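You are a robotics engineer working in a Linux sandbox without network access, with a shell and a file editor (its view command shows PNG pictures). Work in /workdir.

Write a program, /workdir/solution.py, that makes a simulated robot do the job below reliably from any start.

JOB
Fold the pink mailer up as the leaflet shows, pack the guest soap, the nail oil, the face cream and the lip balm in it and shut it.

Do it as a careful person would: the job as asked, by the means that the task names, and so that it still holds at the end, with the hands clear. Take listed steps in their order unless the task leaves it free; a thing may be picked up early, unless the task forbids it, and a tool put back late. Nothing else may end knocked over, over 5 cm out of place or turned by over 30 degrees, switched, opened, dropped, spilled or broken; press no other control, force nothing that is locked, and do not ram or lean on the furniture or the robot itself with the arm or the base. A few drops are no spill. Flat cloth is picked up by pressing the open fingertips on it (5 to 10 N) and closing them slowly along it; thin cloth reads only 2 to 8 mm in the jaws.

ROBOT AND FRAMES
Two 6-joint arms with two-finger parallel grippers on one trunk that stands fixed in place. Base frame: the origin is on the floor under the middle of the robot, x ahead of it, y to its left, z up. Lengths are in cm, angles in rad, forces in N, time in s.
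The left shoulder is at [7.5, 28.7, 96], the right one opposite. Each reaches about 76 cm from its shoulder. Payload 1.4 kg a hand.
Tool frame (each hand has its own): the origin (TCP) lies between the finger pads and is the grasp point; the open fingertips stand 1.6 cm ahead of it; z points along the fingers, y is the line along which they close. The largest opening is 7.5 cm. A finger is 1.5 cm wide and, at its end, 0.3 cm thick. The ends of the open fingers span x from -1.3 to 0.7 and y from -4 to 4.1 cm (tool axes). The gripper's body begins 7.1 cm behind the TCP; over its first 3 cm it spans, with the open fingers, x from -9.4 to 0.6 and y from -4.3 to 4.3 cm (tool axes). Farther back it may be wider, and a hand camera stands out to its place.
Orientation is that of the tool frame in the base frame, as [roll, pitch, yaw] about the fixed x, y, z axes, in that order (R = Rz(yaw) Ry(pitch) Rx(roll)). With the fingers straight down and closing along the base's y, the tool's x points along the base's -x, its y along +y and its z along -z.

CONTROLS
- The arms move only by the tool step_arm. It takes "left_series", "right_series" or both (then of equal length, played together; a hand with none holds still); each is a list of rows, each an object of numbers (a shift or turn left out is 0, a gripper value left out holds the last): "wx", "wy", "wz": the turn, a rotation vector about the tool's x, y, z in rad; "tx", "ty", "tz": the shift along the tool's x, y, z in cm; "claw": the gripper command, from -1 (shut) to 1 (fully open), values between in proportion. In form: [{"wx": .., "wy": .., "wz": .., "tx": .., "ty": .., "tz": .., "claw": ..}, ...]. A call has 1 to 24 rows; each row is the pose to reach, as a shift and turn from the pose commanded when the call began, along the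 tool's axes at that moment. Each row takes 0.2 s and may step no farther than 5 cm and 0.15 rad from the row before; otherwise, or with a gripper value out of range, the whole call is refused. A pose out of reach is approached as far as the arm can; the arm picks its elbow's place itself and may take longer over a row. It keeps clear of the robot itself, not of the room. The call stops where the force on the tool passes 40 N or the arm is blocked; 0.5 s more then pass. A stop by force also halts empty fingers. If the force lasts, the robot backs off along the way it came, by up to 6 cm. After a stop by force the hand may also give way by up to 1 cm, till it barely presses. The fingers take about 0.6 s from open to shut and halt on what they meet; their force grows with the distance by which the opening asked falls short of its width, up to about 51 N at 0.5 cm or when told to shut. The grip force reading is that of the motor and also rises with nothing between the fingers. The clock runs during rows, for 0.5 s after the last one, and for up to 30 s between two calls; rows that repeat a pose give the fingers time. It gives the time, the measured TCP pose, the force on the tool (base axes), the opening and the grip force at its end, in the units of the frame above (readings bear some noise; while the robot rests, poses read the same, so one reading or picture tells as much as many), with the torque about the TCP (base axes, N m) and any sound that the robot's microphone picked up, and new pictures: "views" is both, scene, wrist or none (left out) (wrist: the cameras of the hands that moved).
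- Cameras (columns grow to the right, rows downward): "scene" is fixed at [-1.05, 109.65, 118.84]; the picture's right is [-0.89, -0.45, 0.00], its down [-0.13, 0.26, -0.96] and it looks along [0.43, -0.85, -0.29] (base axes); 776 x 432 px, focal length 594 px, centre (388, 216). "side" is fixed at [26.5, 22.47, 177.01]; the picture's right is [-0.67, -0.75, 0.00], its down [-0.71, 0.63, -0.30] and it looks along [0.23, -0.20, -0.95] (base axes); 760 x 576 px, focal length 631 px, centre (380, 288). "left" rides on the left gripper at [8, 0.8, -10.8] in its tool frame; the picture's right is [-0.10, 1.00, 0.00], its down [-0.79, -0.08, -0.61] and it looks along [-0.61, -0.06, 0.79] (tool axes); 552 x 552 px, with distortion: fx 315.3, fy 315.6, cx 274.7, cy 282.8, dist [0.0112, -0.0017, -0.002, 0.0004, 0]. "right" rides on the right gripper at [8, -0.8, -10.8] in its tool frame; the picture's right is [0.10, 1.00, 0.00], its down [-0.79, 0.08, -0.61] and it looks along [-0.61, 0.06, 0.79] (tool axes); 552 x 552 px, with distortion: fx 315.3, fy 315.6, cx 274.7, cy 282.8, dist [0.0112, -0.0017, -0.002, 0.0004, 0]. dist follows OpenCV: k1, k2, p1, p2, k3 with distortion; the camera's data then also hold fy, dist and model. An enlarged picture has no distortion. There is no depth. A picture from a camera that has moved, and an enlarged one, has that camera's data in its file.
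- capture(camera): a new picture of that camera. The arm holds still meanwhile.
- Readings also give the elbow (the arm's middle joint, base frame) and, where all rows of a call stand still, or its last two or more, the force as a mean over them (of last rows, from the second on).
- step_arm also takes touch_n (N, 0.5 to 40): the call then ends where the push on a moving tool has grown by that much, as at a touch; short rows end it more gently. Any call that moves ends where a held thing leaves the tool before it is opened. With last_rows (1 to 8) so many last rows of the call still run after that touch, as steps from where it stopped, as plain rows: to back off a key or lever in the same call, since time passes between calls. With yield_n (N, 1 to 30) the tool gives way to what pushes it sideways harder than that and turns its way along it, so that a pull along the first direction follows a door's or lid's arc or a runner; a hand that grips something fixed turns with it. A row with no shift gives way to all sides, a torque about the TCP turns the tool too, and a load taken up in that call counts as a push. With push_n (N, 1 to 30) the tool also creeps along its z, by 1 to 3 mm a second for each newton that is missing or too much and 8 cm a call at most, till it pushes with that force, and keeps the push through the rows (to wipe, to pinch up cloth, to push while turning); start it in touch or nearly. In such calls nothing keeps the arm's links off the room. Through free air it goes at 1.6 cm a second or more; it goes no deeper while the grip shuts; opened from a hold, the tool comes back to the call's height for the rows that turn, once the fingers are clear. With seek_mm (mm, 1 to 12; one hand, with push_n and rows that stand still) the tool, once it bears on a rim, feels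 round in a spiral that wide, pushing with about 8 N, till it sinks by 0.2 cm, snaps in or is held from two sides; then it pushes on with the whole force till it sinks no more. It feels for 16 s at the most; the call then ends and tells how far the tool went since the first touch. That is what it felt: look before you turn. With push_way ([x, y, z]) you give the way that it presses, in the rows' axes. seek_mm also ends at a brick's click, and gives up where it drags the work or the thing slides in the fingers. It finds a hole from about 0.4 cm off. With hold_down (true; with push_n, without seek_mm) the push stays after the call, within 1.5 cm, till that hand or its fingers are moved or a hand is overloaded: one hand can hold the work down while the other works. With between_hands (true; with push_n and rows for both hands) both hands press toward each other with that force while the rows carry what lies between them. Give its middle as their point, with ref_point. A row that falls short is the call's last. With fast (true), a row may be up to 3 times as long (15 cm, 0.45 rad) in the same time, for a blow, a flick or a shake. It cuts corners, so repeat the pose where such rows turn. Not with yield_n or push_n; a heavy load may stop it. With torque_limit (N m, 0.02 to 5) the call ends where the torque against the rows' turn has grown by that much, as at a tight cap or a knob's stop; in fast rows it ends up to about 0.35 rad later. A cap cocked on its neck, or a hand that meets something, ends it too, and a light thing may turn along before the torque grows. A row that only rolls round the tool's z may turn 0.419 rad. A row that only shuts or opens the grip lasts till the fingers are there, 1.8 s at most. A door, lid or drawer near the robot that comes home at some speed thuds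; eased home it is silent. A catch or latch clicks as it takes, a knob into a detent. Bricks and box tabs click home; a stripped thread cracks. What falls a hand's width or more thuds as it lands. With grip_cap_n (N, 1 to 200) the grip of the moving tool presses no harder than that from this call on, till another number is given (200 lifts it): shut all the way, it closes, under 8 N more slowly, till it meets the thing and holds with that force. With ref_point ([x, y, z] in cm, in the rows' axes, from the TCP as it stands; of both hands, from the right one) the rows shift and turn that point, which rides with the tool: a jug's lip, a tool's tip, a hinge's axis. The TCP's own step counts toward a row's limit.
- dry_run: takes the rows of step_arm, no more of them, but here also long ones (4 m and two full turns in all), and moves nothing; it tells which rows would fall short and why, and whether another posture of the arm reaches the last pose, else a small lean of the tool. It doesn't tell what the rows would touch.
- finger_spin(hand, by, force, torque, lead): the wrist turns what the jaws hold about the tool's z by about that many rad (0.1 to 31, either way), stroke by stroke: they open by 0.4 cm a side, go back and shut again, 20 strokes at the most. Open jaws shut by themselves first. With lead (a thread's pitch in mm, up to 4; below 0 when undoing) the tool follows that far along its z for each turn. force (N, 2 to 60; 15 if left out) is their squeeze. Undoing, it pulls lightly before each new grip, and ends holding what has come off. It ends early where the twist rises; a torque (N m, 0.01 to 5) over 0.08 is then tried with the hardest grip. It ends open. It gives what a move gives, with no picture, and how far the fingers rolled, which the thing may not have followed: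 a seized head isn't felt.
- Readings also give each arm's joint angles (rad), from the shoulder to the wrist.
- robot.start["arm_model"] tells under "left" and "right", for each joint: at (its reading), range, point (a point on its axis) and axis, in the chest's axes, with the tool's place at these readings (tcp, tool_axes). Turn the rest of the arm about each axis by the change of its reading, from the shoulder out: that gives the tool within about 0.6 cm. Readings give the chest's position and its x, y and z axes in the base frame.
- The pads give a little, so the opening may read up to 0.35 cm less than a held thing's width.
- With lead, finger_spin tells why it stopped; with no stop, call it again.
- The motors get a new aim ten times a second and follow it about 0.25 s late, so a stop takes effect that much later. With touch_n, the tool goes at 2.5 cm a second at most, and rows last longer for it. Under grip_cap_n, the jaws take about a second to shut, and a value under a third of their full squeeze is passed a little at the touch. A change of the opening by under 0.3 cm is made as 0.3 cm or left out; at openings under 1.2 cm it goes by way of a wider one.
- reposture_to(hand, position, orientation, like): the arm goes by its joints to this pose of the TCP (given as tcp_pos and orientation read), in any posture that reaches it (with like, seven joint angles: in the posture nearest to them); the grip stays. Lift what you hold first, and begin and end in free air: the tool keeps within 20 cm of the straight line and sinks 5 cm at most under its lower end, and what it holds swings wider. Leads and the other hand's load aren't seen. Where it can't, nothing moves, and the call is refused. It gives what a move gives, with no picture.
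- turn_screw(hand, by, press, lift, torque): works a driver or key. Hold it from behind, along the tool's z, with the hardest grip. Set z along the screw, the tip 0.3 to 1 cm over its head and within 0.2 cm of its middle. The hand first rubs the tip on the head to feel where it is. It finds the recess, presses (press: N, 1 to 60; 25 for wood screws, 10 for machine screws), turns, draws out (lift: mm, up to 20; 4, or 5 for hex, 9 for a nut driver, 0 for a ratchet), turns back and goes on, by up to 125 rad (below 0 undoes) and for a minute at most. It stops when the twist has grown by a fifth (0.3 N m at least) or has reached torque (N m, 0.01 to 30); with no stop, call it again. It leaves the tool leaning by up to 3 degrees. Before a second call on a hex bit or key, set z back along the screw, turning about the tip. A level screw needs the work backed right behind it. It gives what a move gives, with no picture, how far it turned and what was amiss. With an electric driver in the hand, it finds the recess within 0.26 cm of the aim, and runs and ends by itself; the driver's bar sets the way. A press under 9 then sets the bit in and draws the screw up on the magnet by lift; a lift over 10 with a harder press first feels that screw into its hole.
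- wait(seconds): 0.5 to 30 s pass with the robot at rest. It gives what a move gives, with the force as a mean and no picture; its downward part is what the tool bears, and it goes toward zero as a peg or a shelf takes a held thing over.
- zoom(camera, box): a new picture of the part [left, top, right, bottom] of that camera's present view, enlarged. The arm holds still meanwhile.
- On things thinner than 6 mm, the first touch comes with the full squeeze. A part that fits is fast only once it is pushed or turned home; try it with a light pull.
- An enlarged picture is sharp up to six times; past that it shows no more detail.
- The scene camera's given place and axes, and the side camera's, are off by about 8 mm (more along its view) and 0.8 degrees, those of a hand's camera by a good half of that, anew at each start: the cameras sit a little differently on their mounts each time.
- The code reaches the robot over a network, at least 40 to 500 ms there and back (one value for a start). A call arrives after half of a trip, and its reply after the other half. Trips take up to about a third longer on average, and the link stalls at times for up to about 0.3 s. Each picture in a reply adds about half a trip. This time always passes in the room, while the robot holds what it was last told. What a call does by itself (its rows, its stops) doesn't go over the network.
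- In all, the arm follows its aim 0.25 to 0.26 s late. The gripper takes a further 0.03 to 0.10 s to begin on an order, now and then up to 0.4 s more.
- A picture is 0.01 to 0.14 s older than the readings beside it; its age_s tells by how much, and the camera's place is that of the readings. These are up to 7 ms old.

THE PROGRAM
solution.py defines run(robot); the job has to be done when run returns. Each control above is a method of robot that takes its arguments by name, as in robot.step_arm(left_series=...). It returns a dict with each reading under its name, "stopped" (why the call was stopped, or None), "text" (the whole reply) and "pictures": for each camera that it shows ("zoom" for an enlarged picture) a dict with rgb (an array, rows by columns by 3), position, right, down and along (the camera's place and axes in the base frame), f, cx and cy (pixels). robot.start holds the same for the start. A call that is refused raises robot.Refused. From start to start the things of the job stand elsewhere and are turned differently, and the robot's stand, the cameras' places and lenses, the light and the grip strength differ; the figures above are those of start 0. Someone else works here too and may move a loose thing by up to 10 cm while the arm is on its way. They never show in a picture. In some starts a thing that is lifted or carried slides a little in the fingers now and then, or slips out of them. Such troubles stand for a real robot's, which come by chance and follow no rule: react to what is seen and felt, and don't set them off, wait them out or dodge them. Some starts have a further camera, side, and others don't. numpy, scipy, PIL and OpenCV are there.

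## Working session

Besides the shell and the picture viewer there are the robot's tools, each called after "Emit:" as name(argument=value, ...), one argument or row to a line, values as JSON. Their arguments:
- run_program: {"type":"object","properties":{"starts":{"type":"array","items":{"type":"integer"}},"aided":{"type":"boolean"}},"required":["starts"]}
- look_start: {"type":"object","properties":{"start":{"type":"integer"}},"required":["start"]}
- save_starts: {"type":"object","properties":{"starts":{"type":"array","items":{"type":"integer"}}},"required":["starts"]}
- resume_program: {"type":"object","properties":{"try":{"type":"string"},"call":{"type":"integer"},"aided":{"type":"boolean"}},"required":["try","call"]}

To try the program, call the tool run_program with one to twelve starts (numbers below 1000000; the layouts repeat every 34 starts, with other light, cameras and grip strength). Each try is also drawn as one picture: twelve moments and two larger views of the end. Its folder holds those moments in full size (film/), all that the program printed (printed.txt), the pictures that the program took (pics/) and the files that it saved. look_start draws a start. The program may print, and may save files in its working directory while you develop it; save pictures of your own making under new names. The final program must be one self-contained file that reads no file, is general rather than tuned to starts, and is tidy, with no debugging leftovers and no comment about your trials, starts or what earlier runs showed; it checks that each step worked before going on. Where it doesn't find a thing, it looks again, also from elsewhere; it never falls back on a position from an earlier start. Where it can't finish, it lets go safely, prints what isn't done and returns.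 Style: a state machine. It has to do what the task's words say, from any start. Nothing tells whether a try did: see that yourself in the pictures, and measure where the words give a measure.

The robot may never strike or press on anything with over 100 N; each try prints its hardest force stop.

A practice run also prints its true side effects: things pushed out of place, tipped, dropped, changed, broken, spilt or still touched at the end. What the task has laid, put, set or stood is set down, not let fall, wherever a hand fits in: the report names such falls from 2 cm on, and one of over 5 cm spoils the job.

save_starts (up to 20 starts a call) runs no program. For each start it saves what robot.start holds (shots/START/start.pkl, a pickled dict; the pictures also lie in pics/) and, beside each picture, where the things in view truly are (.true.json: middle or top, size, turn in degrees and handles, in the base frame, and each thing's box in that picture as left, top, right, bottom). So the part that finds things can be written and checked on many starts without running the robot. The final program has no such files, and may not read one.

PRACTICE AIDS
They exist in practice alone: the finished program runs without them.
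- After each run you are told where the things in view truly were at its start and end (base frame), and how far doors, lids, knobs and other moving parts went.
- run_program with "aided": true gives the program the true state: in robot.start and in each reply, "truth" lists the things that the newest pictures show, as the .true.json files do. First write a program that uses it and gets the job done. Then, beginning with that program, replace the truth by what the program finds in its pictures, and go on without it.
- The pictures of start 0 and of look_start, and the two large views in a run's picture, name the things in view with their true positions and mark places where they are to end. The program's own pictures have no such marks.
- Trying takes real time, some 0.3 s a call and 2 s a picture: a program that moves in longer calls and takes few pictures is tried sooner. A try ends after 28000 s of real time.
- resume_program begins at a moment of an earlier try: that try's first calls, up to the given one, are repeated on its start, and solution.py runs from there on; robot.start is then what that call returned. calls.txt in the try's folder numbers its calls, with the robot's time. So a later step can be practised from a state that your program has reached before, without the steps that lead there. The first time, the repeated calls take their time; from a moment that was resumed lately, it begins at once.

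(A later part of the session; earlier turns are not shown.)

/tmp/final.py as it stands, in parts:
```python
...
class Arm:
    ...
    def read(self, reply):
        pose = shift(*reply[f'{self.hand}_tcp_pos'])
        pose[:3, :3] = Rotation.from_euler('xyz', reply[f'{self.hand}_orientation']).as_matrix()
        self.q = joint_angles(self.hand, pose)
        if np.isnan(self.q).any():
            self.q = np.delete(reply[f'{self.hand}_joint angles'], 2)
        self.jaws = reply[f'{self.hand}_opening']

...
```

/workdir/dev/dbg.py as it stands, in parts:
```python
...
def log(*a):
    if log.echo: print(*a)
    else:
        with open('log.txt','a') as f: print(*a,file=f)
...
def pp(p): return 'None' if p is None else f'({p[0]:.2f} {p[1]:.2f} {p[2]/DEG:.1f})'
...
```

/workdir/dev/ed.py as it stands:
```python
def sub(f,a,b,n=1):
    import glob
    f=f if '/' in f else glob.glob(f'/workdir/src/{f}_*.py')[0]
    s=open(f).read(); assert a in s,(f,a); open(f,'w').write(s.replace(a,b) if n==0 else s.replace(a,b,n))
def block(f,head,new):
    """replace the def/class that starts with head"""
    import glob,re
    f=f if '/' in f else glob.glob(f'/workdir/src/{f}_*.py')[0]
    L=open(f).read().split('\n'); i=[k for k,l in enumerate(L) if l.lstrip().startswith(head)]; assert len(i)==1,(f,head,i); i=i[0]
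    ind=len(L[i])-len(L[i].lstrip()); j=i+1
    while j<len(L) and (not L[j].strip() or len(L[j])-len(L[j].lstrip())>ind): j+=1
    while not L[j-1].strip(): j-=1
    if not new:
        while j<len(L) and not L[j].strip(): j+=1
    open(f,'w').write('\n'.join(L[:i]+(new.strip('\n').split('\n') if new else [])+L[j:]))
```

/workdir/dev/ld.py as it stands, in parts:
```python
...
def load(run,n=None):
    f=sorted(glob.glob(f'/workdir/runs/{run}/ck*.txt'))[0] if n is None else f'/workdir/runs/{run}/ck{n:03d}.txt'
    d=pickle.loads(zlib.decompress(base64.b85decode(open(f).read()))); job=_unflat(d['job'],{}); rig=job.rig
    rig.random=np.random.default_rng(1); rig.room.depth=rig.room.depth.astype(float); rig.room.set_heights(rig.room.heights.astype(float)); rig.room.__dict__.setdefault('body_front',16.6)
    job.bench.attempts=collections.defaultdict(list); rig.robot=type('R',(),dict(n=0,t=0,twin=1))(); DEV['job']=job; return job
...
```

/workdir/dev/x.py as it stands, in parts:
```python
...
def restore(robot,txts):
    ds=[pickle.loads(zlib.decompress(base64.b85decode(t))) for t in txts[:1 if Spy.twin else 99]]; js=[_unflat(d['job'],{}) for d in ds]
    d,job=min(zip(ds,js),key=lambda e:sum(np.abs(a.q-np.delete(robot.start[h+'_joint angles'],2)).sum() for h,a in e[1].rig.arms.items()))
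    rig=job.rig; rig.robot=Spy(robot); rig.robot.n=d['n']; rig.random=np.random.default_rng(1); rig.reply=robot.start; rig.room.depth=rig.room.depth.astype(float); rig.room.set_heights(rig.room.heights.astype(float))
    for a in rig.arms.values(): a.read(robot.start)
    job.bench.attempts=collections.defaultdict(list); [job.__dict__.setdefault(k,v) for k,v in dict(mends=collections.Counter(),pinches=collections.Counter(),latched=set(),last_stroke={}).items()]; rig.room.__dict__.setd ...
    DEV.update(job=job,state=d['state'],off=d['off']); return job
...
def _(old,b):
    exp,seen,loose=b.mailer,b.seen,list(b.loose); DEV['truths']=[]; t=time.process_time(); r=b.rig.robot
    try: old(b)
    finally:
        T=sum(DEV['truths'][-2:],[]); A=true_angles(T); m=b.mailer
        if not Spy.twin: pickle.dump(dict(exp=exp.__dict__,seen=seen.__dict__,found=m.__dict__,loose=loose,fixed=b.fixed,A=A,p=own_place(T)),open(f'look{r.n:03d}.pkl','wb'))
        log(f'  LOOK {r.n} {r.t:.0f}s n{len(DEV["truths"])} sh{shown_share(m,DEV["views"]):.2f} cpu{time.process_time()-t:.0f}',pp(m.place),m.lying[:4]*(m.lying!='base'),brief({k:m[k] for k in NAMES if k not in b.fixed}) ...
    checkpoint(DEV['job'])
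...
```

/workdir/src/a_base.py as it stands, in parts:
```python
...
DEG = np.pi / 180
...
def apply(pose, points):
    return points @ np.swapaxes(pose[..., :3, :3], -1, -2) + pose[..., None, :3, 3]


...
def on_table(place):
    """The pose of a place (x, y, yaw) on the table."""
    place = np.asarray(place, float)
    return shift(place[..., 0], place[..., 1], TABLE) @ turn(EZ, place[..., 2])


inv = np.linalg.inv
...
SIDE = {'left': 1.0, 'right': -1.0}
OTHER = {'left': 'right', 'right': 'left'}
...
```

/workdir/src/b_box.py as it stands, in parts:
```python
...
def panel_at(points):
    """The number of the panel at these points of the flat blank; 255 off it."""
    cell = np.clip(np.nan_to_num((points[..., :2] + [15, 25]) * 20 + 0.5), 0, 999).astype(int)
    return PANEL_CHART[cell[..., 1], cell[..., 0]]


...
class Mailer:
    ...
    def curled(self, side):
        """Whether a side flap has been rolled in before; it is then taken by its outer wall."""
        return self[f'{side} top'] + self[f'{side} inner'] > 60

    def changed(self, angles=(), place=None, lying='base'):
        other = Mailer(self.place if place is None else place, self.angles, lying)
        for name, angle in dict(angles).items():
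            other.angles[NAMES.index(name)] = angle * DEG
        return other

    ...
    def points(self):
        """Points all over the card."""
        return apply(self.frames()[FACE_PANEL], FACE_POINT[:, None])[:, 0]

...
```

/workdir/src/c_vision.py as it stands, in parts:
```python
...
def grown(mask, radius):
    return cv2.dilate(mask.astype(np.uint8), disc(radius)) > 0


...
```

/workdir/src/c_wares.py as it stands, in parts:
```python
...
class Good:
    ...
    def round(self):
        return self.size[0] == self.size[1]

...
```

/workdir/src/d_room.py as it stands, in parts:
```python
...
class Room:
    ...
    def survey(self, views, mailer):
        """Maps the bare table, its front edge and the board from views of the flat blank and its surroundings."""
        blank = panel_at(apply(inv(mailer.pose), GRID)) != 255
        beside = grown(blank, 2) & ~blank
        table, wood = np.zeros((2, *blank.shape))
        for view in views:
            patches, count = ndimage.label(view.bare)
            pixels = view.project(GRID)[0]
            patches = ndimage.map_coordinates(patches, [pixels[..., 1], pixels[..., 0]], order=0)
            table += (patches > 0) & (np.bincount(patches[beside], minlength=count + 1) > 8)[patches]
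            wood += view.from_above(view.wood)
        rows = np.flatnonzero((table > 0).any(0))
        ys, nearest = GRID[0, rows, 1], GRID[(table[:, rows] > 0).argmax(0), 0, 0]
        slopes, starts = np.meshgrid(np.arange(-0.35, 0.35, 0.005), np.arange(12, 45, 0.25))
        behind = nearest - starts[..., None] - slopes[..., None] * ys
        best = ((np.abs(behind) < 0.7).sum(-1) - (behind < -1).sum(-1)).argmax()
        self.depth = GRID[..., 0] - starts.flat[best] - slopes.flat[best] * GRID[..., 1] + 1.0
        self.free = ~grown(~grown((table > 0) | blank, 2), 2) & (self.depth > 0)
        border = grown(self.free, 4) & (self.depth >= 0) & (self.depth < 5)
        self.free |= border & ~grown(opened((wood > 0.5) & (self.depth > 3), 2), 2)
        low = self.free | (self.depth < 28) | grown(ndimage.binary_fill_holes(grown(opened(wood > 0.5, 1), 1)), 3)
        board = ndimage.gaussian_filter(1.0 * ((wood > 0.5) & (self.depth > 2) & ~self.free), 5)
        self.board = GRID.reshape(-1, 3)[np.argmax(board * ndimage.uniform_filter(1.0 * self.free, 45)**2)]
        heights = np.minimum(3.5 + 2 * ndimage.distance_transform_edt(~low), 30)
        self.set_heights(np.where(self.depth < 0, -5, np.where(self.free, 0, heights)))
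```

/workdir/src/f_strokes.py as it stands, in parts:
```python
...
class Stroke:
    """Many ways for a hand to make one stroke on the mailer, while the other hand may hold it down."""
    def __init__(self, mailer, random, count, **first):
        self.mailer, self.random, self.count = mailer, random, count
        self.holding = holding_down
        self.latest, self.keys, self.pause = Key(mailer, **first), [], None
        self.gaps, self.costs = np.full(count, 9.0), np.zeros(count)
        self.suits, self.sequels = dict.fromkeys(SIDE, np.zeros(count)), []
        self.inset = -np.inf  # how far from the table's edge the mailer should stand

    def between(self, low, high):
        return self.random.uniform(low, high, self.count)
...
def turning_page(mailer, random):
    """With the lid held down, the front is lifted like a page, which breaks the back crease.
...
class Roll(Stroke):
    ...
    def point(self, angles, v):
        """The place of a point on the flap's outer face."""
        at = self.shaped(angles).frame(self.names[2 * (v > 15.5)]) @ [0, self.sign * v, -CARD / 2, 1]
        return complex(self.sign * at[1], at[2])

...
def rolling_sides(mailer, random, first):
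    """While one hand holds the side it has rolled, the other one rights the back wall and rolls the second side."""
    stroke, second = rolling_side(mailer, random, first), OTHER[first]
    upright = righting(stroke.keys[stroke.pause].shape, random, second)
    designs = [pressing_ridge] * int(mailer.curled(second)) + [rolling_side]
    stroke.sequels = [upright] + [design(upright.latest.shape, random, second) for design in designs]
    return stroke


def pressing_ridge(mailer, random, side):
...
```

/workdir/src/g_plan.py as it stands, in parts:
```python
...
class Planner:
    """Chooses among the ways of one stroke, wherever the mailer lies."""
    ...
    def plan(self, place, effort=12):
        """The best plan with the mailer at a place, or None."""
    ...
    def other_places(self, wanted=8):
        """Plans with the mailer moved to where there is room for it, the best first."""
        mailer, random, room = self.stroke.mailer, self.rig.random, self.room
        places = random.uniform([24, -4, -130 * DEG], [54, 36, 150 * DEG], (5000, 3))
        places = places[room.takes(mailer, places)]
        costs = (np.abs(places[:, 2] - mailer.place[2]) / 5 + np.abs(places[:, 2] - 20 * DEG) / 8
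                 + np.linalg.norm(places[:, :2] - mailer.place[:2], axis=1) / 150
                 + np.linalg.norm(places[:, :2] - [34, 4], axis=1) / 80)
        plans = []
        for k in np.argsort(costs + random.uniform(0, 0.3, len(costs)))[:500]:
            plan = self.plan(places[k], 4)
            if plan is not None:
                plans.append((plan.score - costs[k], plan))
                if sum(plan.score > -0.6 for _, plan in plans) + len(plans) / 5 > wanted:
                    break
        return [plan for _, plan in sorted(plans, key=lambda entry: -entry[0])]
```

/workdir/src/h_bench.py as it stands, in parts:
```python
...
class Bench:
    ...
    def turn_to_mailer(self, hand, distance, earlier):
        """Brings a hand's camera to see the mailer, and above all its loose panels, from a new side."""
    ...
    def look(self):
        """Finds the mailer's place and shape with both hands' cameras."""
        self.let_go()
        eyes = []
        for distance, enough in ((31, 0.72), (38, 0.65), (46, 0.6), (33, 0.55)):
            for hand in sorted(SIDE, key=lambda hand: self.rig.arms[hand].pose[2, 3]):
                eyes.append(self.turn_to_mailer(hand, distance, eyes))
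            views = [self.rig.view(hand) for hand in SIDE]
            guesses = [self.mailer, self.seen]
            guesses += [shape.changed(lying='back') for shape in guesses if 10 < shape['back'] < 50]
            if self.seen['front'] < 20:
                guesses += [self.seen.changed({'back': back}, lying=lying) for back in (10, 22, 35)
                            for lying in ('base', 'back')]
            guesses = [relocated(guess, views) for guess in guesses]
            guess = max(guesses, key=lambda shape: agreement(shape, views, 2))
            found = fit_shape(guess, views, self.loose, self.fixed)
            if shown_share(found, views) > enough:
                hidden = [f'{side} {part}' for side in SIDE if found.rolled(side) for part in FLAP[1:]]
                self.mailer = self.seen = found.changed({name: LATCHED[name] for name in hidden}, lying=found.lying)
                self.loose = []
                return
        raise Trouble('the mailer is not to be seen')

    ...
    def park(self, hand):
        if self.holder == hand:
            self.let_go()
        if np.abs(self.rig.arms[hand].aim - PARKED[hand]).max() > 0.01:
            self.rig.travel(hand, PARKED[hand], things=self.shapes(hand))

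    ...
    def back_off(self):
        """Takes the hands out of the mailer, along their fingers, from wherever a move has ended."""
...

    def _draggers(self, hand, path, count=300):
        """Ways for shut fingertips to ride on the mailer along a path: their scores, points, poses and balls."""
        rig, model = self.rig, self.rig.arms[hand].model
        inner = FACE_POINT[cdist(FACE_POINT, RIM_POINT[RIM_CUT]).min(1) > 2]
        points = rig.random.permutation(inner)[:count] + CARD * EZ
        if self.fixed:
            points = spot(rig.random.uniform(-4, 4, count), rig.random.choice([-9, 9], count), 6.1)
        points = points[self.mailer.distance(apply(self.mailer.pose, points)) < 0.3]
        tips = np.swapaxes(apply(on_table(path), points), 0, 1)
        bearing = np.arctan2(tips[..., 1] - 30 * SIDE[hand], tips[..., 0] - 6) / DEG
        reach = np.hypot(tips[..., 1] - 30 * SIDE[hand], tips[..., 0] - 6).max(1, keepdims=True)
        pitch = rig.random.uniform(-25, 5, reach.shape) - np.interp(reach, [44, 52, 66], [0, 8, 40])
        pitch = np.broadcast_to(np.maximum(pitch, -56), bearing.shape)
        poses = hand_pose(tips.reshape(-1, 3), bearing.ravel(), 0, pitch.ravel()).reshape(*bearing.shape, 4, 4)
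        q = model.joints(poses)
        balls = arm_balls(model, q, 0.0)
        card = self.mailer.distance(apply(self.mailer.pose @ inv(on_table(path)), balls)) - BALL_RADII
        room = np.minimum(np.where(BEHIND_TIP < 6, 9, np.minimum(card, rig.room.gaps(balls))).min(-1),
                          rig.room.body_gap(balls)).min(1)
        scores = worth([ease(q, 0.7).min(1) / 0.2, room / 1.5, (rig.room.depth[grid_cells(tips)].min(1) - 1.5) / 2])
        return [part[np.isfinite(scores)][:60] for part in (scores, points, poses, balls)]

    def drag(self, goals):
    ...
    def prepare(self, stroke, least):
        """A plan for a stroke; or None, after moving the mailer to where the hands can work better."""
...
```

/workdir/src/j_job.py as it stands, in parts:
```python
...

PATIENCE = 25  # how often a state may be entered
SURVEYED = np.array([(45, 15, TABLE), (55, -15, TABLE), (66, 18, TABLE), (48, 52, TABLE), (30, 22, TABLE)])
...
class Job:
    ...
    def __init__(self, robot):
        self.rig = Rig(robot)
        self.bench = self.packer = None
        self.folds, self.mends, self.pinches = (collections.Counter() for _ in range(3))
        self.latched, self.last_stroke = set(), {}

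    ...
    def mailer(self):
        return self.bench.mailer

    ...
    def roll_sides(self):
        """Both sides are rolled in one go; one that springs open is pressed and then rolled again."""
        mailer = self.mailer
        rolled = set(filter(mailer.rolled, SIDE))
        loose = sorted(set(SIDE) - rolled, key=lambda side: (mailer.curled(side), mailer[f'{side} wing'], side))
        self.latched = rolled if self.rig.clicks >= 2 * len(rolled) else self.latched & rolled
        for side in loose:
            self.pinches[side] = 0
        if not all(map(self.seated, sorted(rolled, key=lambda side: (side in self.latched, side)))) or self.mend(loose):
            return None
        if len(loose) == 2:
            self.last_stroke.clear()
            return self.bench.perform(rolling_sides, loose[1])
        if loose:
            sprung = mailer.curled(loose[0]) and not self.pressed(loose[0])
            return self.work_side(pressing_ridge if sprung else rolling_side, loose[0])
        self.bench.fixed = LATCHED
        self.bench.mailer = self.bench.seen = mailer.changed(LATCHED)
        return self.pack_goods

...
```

```bash
cd /workdir && rm -rf dev/src_bak083 && cp -r src dev/src_bak083 && cat > /tmp/e.py <<'EOF'
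exec(open('/workdir/dev/ed.py').read())
sub('f',"""        self.inset = -np.inf  # how far from the table's edge the mailer should stand
""","""        self.inset = -np.inf  # how far from the table's edge the mailer should stand
        self.region = (24, -4, -130 * DEG), (54, 36, 150 * DEG)  # where a better place for the mailer is sought
""")
sub('f',"""for design in designs]
    return stroke
""","""for design in designs]
    stroke.region = (34, -4, -20 * DEG), (54, 27, 32 * DEG)
    return stroke
""")
sub('g',"random.uniform([24, -4, -130 * DEG], [54, 36, 150 * DEG], (5000, 3))","random.uniform(*self.stroke.region, (5000, 3))")
EOF
python /tmp/e.py; grep -n "def righting" -A25 src/f_strokes.py; grep -n "def drawing_up" -A28 src/f_strokes.py; cat > /tmp/c.py <<'EOF'
exec(open('/workdir/dev/ld.py').read())
job=load('084_start726532',299); b=job.bench; rig=job.rig; m=b.mailer; room=rig.room
old=Stroke.__init__
for mult in (1,3):
    Stroke.__init__=lambda s,m,r,c,**k: old(s,m,r,c*mult,**k)
    for side in SIDE:
        for rep in range(2):
            t=time.time(); st=rolling_sides(m,rig.random,side); pl=Planner(rig,st); G=pl.other_places()
            ok=[]
            for g in G[:1]:
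                for i in range(8):
                    p=Planner(rig,rolling_sides(m,rig.random,side)).plan(g.place+rig.random.normal(0,[.7,.7,2.5*DEG])); ok.append(round(p.score,1) if p else None)
            print(mult,side,len(G),[(pp(g.place),round(g.score,1)) for g in G[:3]],ok,round(time.time()-t),flush=True)
EOF
timeout 550 python /tmp/c.py 2>&1 | sed 's/np.float64//g'
```

```text
396:def righting(mailer, random, side):
397-    return releasing(drawing_up(Stroke(mailer, random, 300), side, 9), 5.5)
398-
399-
400-def holding_front(work):
401-    """The fingers hold the front wall upright and press it on the table."""
402-    stroke = taking_front(work.mailer, work.random, 1500)
403-    stroke.move(work.mailer.changed({'front': 92}), force=-3 * EZ)
404-    stroke.hold_during(work.keys, 15)
405-    stroke.add(force=0.0)
406-    return stroke.leave()
407-
408-
409-class Roll(Stroke):
410-    """A hand works on a side flap. Points and forces are complex numbers: outward is real, upward imaginary."""
411-
412-    def aim(self, side, pitches):
413-        self.side, self.sign, self.names = side, SIDE[side], [f'{side} {part}' for part in FLAP]
414-        self.start = np.array([self.mailer[name] for name in self.names])
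415-        self.u, self.pitch, self.twist = self.between(-1, 1.5), -self.sign * self.between(*pitches), self.either(0, 180)
416-        self.latest.shape = self.mailer.changed({'front': 90})
417-        self.holding = holding_front
418-
419-    def shaped(self, angles):
420-        return self.mailer.changed({'front': 90, 'back': max(self.mailer['back'], 85), **dict(zip(self.names, angles))})
421-
374:def drawing_up(stroke, side, force):
375-    """The fingers take an ear of the back wall and draw that wall upright; a curled flap is first pushed aside."""
376-    shape, s, ear = stroke.latest.shape, SIDE[side], f'{side} back ear'
377-    upright, aside = {'back': 92, ear: 90}, {f'{side} outer': 35} if shape.curled(side) else {}
378-    grip = hand_pose((1.8, 9 * s, 2.6), heading_of(s * EY), 0, -s * stroke.between(25, 55), stroke.either(0, 180))
379-    first = shape.frame(ear) @ inv(shape.changed(upright).frame(ear)) @ grip
380-    for inward, height in ((4, 7), (4, 3.7)) if aside else ():
381-        stroke.add(pose=shift(0, -s * inward, height) @ first, opening=1.0, touched=side_parts(side), behind=7.5)
382-    stroke.add(shape=shape.changed(aside), pose=shift(z=3.6) @ first, opening=3.0, touched=side_parts(side), behind=7.5)
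383-    stroke.add(pose=first)
384-    stroke.add(opening=0.0, pace=0.6)
385-    stroke.add(shape=shape.changed(aside | upright), pose=grip, force=-force * np.array([0.5, 0, 0.86]), dwell=1)
386-    return stroke
387-
388-
389-def releasing(stroke, height):
390-    stroke.add(force=0.0)
391-    stroke.add(opening=3.5, pace=1.0)
392-    stroke.add(pose=shift(z=height) @ stroke.latest.pose, pace=1.4)
393-    return stroke
394-
395-
396-def righting(mailer, random, side):
397-    return releasing(drawing_up(Stroke(mailer, random, 300), side, 9), 5.5)
398-
399-
400-def holding_front(work):
401-    """The fingers hold the front wall upright and press it on the table."""
402-    stroke = taking_front(work.mailer, work.random, 1500)
1 left 4 [('(37.82 22.85 5.7)', (-2.4)), ('(38.25 22.81 1.5)', (-2.5)), ('(37.53 23.01 3.8)', (-2.7))] [(-2.4), None, (-2.5), (-3.4), (-2.7), (-2.4), (-2.5), (-2.7)] 50
1 left 6 [('(39.05 22.81 1.3)', (-2.5)), ('(37.77 23.28 7.3)', (-2.8)), ('(37.93 23.17 2.9)', (-2.9))] [None, None, None, (-3.0), None, None, (-2.1), (-2.4)] 46
1 right 0 [] [] 27
1 right 0 [] [] 30
3 left 5 [('(38.20 22.93 2.1)', (-2.6)), ('(37.31 23.46 4.8)', (-3.1)), ('(37.23 23.20 2.7)', (-3.2))] [None, (-2.4), (-2.3), (-2.2), (-2.6), (-2.4), None, (-2.7)] 61
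3 left 4 [('(37.74 23.05 7.6)', (-2.5)), ('(37.51 22.85 3.7)', (-2.6)), ('(38.17 23.01 1.7)', (-2.6))] [(-2.0), None, (-2.8), (-2.0), (-2.3), None, None, (-2.5)] 56
3 right 0 [] [] 36
3 right 0 [] [] 33
```

```bash
cd /workdir && cat > /tmp/e.py <<'EOF'
exec(open('/workdir/dev/ed.py').read())
sub('j',"PATIENCE = 25","PATIENCE = 40")
sub('j',"self.folds, self.mends, self.pinches = (collections.Counter() for _ in range(3))","self.folds, self.mends, self.pinches, self.firsts = (collections.Counter() for _ in range(4))")
sub('j',"""        loose = sorted(set(SIDE) - rolled, key=lambda side: (mailer.curled(side), mailer[f'{side} wing'], side))
""","""        loose = sorted(set(SIDE) - rolled,
                       key=lambda side: (mailer.curled(side) - 0.4 * self.firsts[side], mailer[f'{side} wing'], side))
""")
sub('j',"""            self.last_stroke.clear()
""","""            self.last_stroke.clear()
            self.firsts[loose[1]] += 1
""")
sub('j','''"""Both sides are rolled in one go; one that springs open is pressed and then rolled again."""''','''"""Both sides are rolled in one go, taking turns to be first; one that springs open is rolled again."""''')
sub('h',"""                eyes.append(self.turn_to_mailer(hand, distance, eyes))
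""","""                try:
                    eyes.append(self.turn_to_mailer(hand, distance, eyes))
                except Trouble:
                    self.back_off()
                    self.park(OTHER[hand])
                    eyes.append(self.turn_to_mailer(hand, distance, eyes))
""")
sub('h',"""        return [part[np.isfinite(scores)][:60] for part in (scores, points, poses, balls)]
""","""        crept = apply(inv(self.mailer.pose), 0.7 * tips[:, :1] + 0.3 * tips)
        scores -= (panel_at(crept) == 255).mean(1)
        safe = [k for k in np.flatnonzero(np.isfinite(scores))[:60] if self._trails_clear(path, points[k])]
        return [part[safe] for part in (scores, points, poses, balls)]
""")
sub('h',"""    def _draggers(self, hand, path, count=300):
""","""    def _trails_clear(self, path, point):
        \"\"\"Whether the mailer meets nothing if a point of it keeps to a path, while it turns less than it should.\"\"\"
        places = np.concatenate([path[0] + (path - path[0]) * [1, 1, share] for share in (0.2, 0.6)])
        places[:, :2] += (apply(on_table(np.r_[path, path]), point[None]) - apply(on_table(places), point[None]))[:, 0, :2]
        conflicts = self.rig.room.conflicts(self.mailer, places, 0, 6.0)
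        return conflicts.max() <= conflicts[0]

    def _draggers(self, hand, path, count=300):
""")
sub('h',"""        places[:, :2] += (apply(on_table(np.r_[path, path]), point[None]) - apply(on_table(places), point[None]))[:, 0, :2]
""","""        places[:, :2] += ((on_table(np.r_[path, path]) - on_table(places)) @ [*point, 1])[:, :2]
""")
sub('d',"""        self.free = ~grown(~grown((table > 0) | blank, 2), 2) & (self.depth > 0)
""","""        self.free = ~grown(~grown((table > wood / 2) | blank, 2), 2) & (self.depth > 0)
""")
EOF
python /tmp/e.py; sed -i "s/pinches=collections.Counter(),latched/pinches=collections.Counter(),firsts=collections.Counter(),latched/" dev/x.py
sed -i 's/sh{shown_share(m,DEV\["views"\]):.2f}/sh{shown_share(m,DEV["views"]) if DEV["views"][0].rgb is not None else 0:.2f}/' dev/x.py
cat > /tmp/c.py <<'EOF'
exec(open('/workdir/dev/ld.py').read()); log.echo=False
for run in sys.argv[1:]:
    job=load(run); b=job.bench; rig=job.rig; s=f'{run} {pp(b.mailer.place)}'; t=time.time()
    def slide(tracks,goal):
        global s
        p=b.mailer.place; s+=f' [{len(tracks)}]{np.round((goal-p)/[1,1,DEG]).astype(int)}'; b.mailer=b.seen=b.mailer.changed(place=p+(goal-p)*[.75,.75,.62])
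    b._slide=slide; b.look=lambda:None
    for least in (-0.9, -1.2, -1.6, -np.inf, -np.inf)*2:
        plan=b.prepare(turning_page(b.mailer,rig.random),least)
        if plan: s+=f' => {pp(b.mailer.place)} {plan.score:.1f}'; break
        s+=','
    print(s,f'{time.time()-t:.0f}s',flush=True)
EOF
(OMP_NUM_THREADS=1 timeout 560 python /tmp/c.py 084_start726532 084_start824416 077_start28 057_start10 068_start14 068_start51 075_start45 > /tmp/o1 2>&1 &  OMP_NUM_THREADS=1 timeout 560 python /tmp/c.py 062_start20 071_start34 071_start35 071_start36 071_start37 075_start41 075_start42 068_start13 068_start21 > /tmp/o2 2>&1; wait); cat /tmp/o1 /tmp/o2
```

```text
084_start726532 (43.41 31.50 -2.0) [2][ -7   3 -26], [2][ -1  -2 -18], => (37.06 32.45 -29.5) -0.5 59s
084_start824416 (32.82 25.22 8.6) [2][  5   0 -50], [2][  3   0 -26], => (38.68 25.50 -38.5) -0.1 22s
077_start28 (49.18 33.68 13.2) [2][ -2  -6 -47], [2][ -1   0 -51], => (46.83 29.10 -47.4) -0.5 56s
057_start10 (44.37 32.03 23.5) [2][ -5 -11 -44], => (40.41 23.95 -3.7) -1.1 28s
068_start14 (45.75 18.62 44.2) [2][-7 -6 57], [2][-1 -5 13], => (39.81 10.21 87.7) -0.4 30s
068_start51 (36.85 28.66 29.7) [2][  1  -4 -66], [2][  3  -2 -29], => (39.26 24.20 -29.2) -0.3 36s
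075_start45 (49.76 16.91 8.6) [2][ -6  -3 -30], [2][-4 -3 -9], => (42.54 12.55 -15.4) -0.4 16s
062_start20 (43.36 31.40 -2.0) [2][ -7   3 -26], [2][  1   2 -56], => (38.72 35.34 -52.9) -0.4 53s
071_start34 (38.99 15.23 1.1) [2][ -3   2 -12], [2][  1   1 -27], => (37.34 17.44 -22.7) -0.5 19s
071_start35 (42.10 18.63 0.3) [2][ -7   0 -19], [2][ -2  -3 -12], => (35.10 16.38 -19.1) -0.3 19s
071_start36 (42.10 26.86 -5.5) [2][ -5  -2 -11], => (38.17 25.61 -12.4) -0.4 11s
071_start37 (45.66 23.06 7.8) [2][ -7  -2 -28], => (40.73 21.71 -9.6) -0.6 18s
075_start41 (43.92 10.27 41.5) [2][-6 -8 45], => (39.38 4.13 69.2) -0.1 22s
075_start42 (48.91 15.30 73.7) [2][-12 -10  20], => (39.75 7.72 85.9) -0.3 10s
068_start13 (51.26 31.65 116.0) [2][-10 -20  -7], => (43.75 17.00 111.8) -0.5 8s
068_start21 (43.64 25.60 4.5) [2][ -1  -1 -48], => (42.59 25.06 -25.2) -1.2 18s
```

```bash
cd /workdir && timeout 400 python dev/maps2.py | cut -c1-700; cat src/[a-j]_*.py > solution.py; python dev/lint.py
```

```text
[('054_start1', 48), ('055_start11', 36), ('057_start46', 36), ('054_start15', 35), ('057_start11', 31), ('071_start34', 31), ('071_start49', 30), ('062_start46', 22), ('054_start2', 20), ('055_start17', 20), ('084_start824416', 20), ('055_start8', 19), ('071_start36', 17), ('071_start35', 16), ('075_start45', 14), ('055_start12', 11), ('062_start19', 10), ('068_start21', 10), ('057_start7', 9), ('057_start10', 8), ('057_start9', 8), ('071_start38', 8), ('075_start43', 8), ('071_start85', 7), ('054_start4', 6), ('055_start6', 6), ('062_start48', 6), ('071_start37', 6), ('075_start41', 6), ('075_start56', 6), ('054_start0', 5), ('068_start6', 5), ('068_start8', 5), ('075_start40', 5), ('084_s
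used once: ['__getitem__', '__name__']
long []
```

View /workdir/pics/sheet.png

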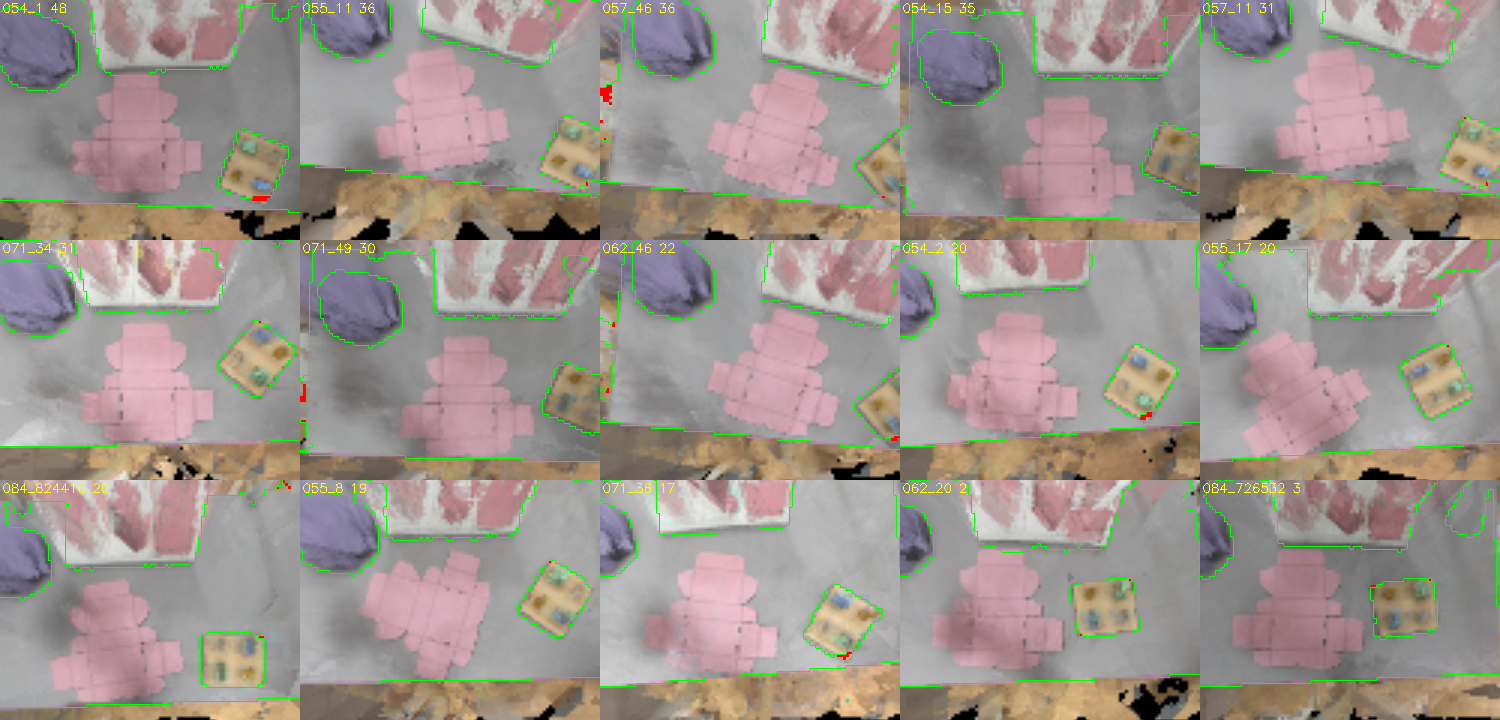

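```bash
cd /workdir && cat src/[a-j]_*.py > solution.py && cp solution.py dev/final_085.py && python -c "
import solution, numpy as np
r=np.random.default_rng(85); print([int(34*r.integers(100,29000)+l) for l in (18,20,28,3,0,8,11,19,22,5)])"
```

```text
[703138, 46940, 917450, 466959, 503506, 458226, 624863, 473163, 6448, 868331]
```

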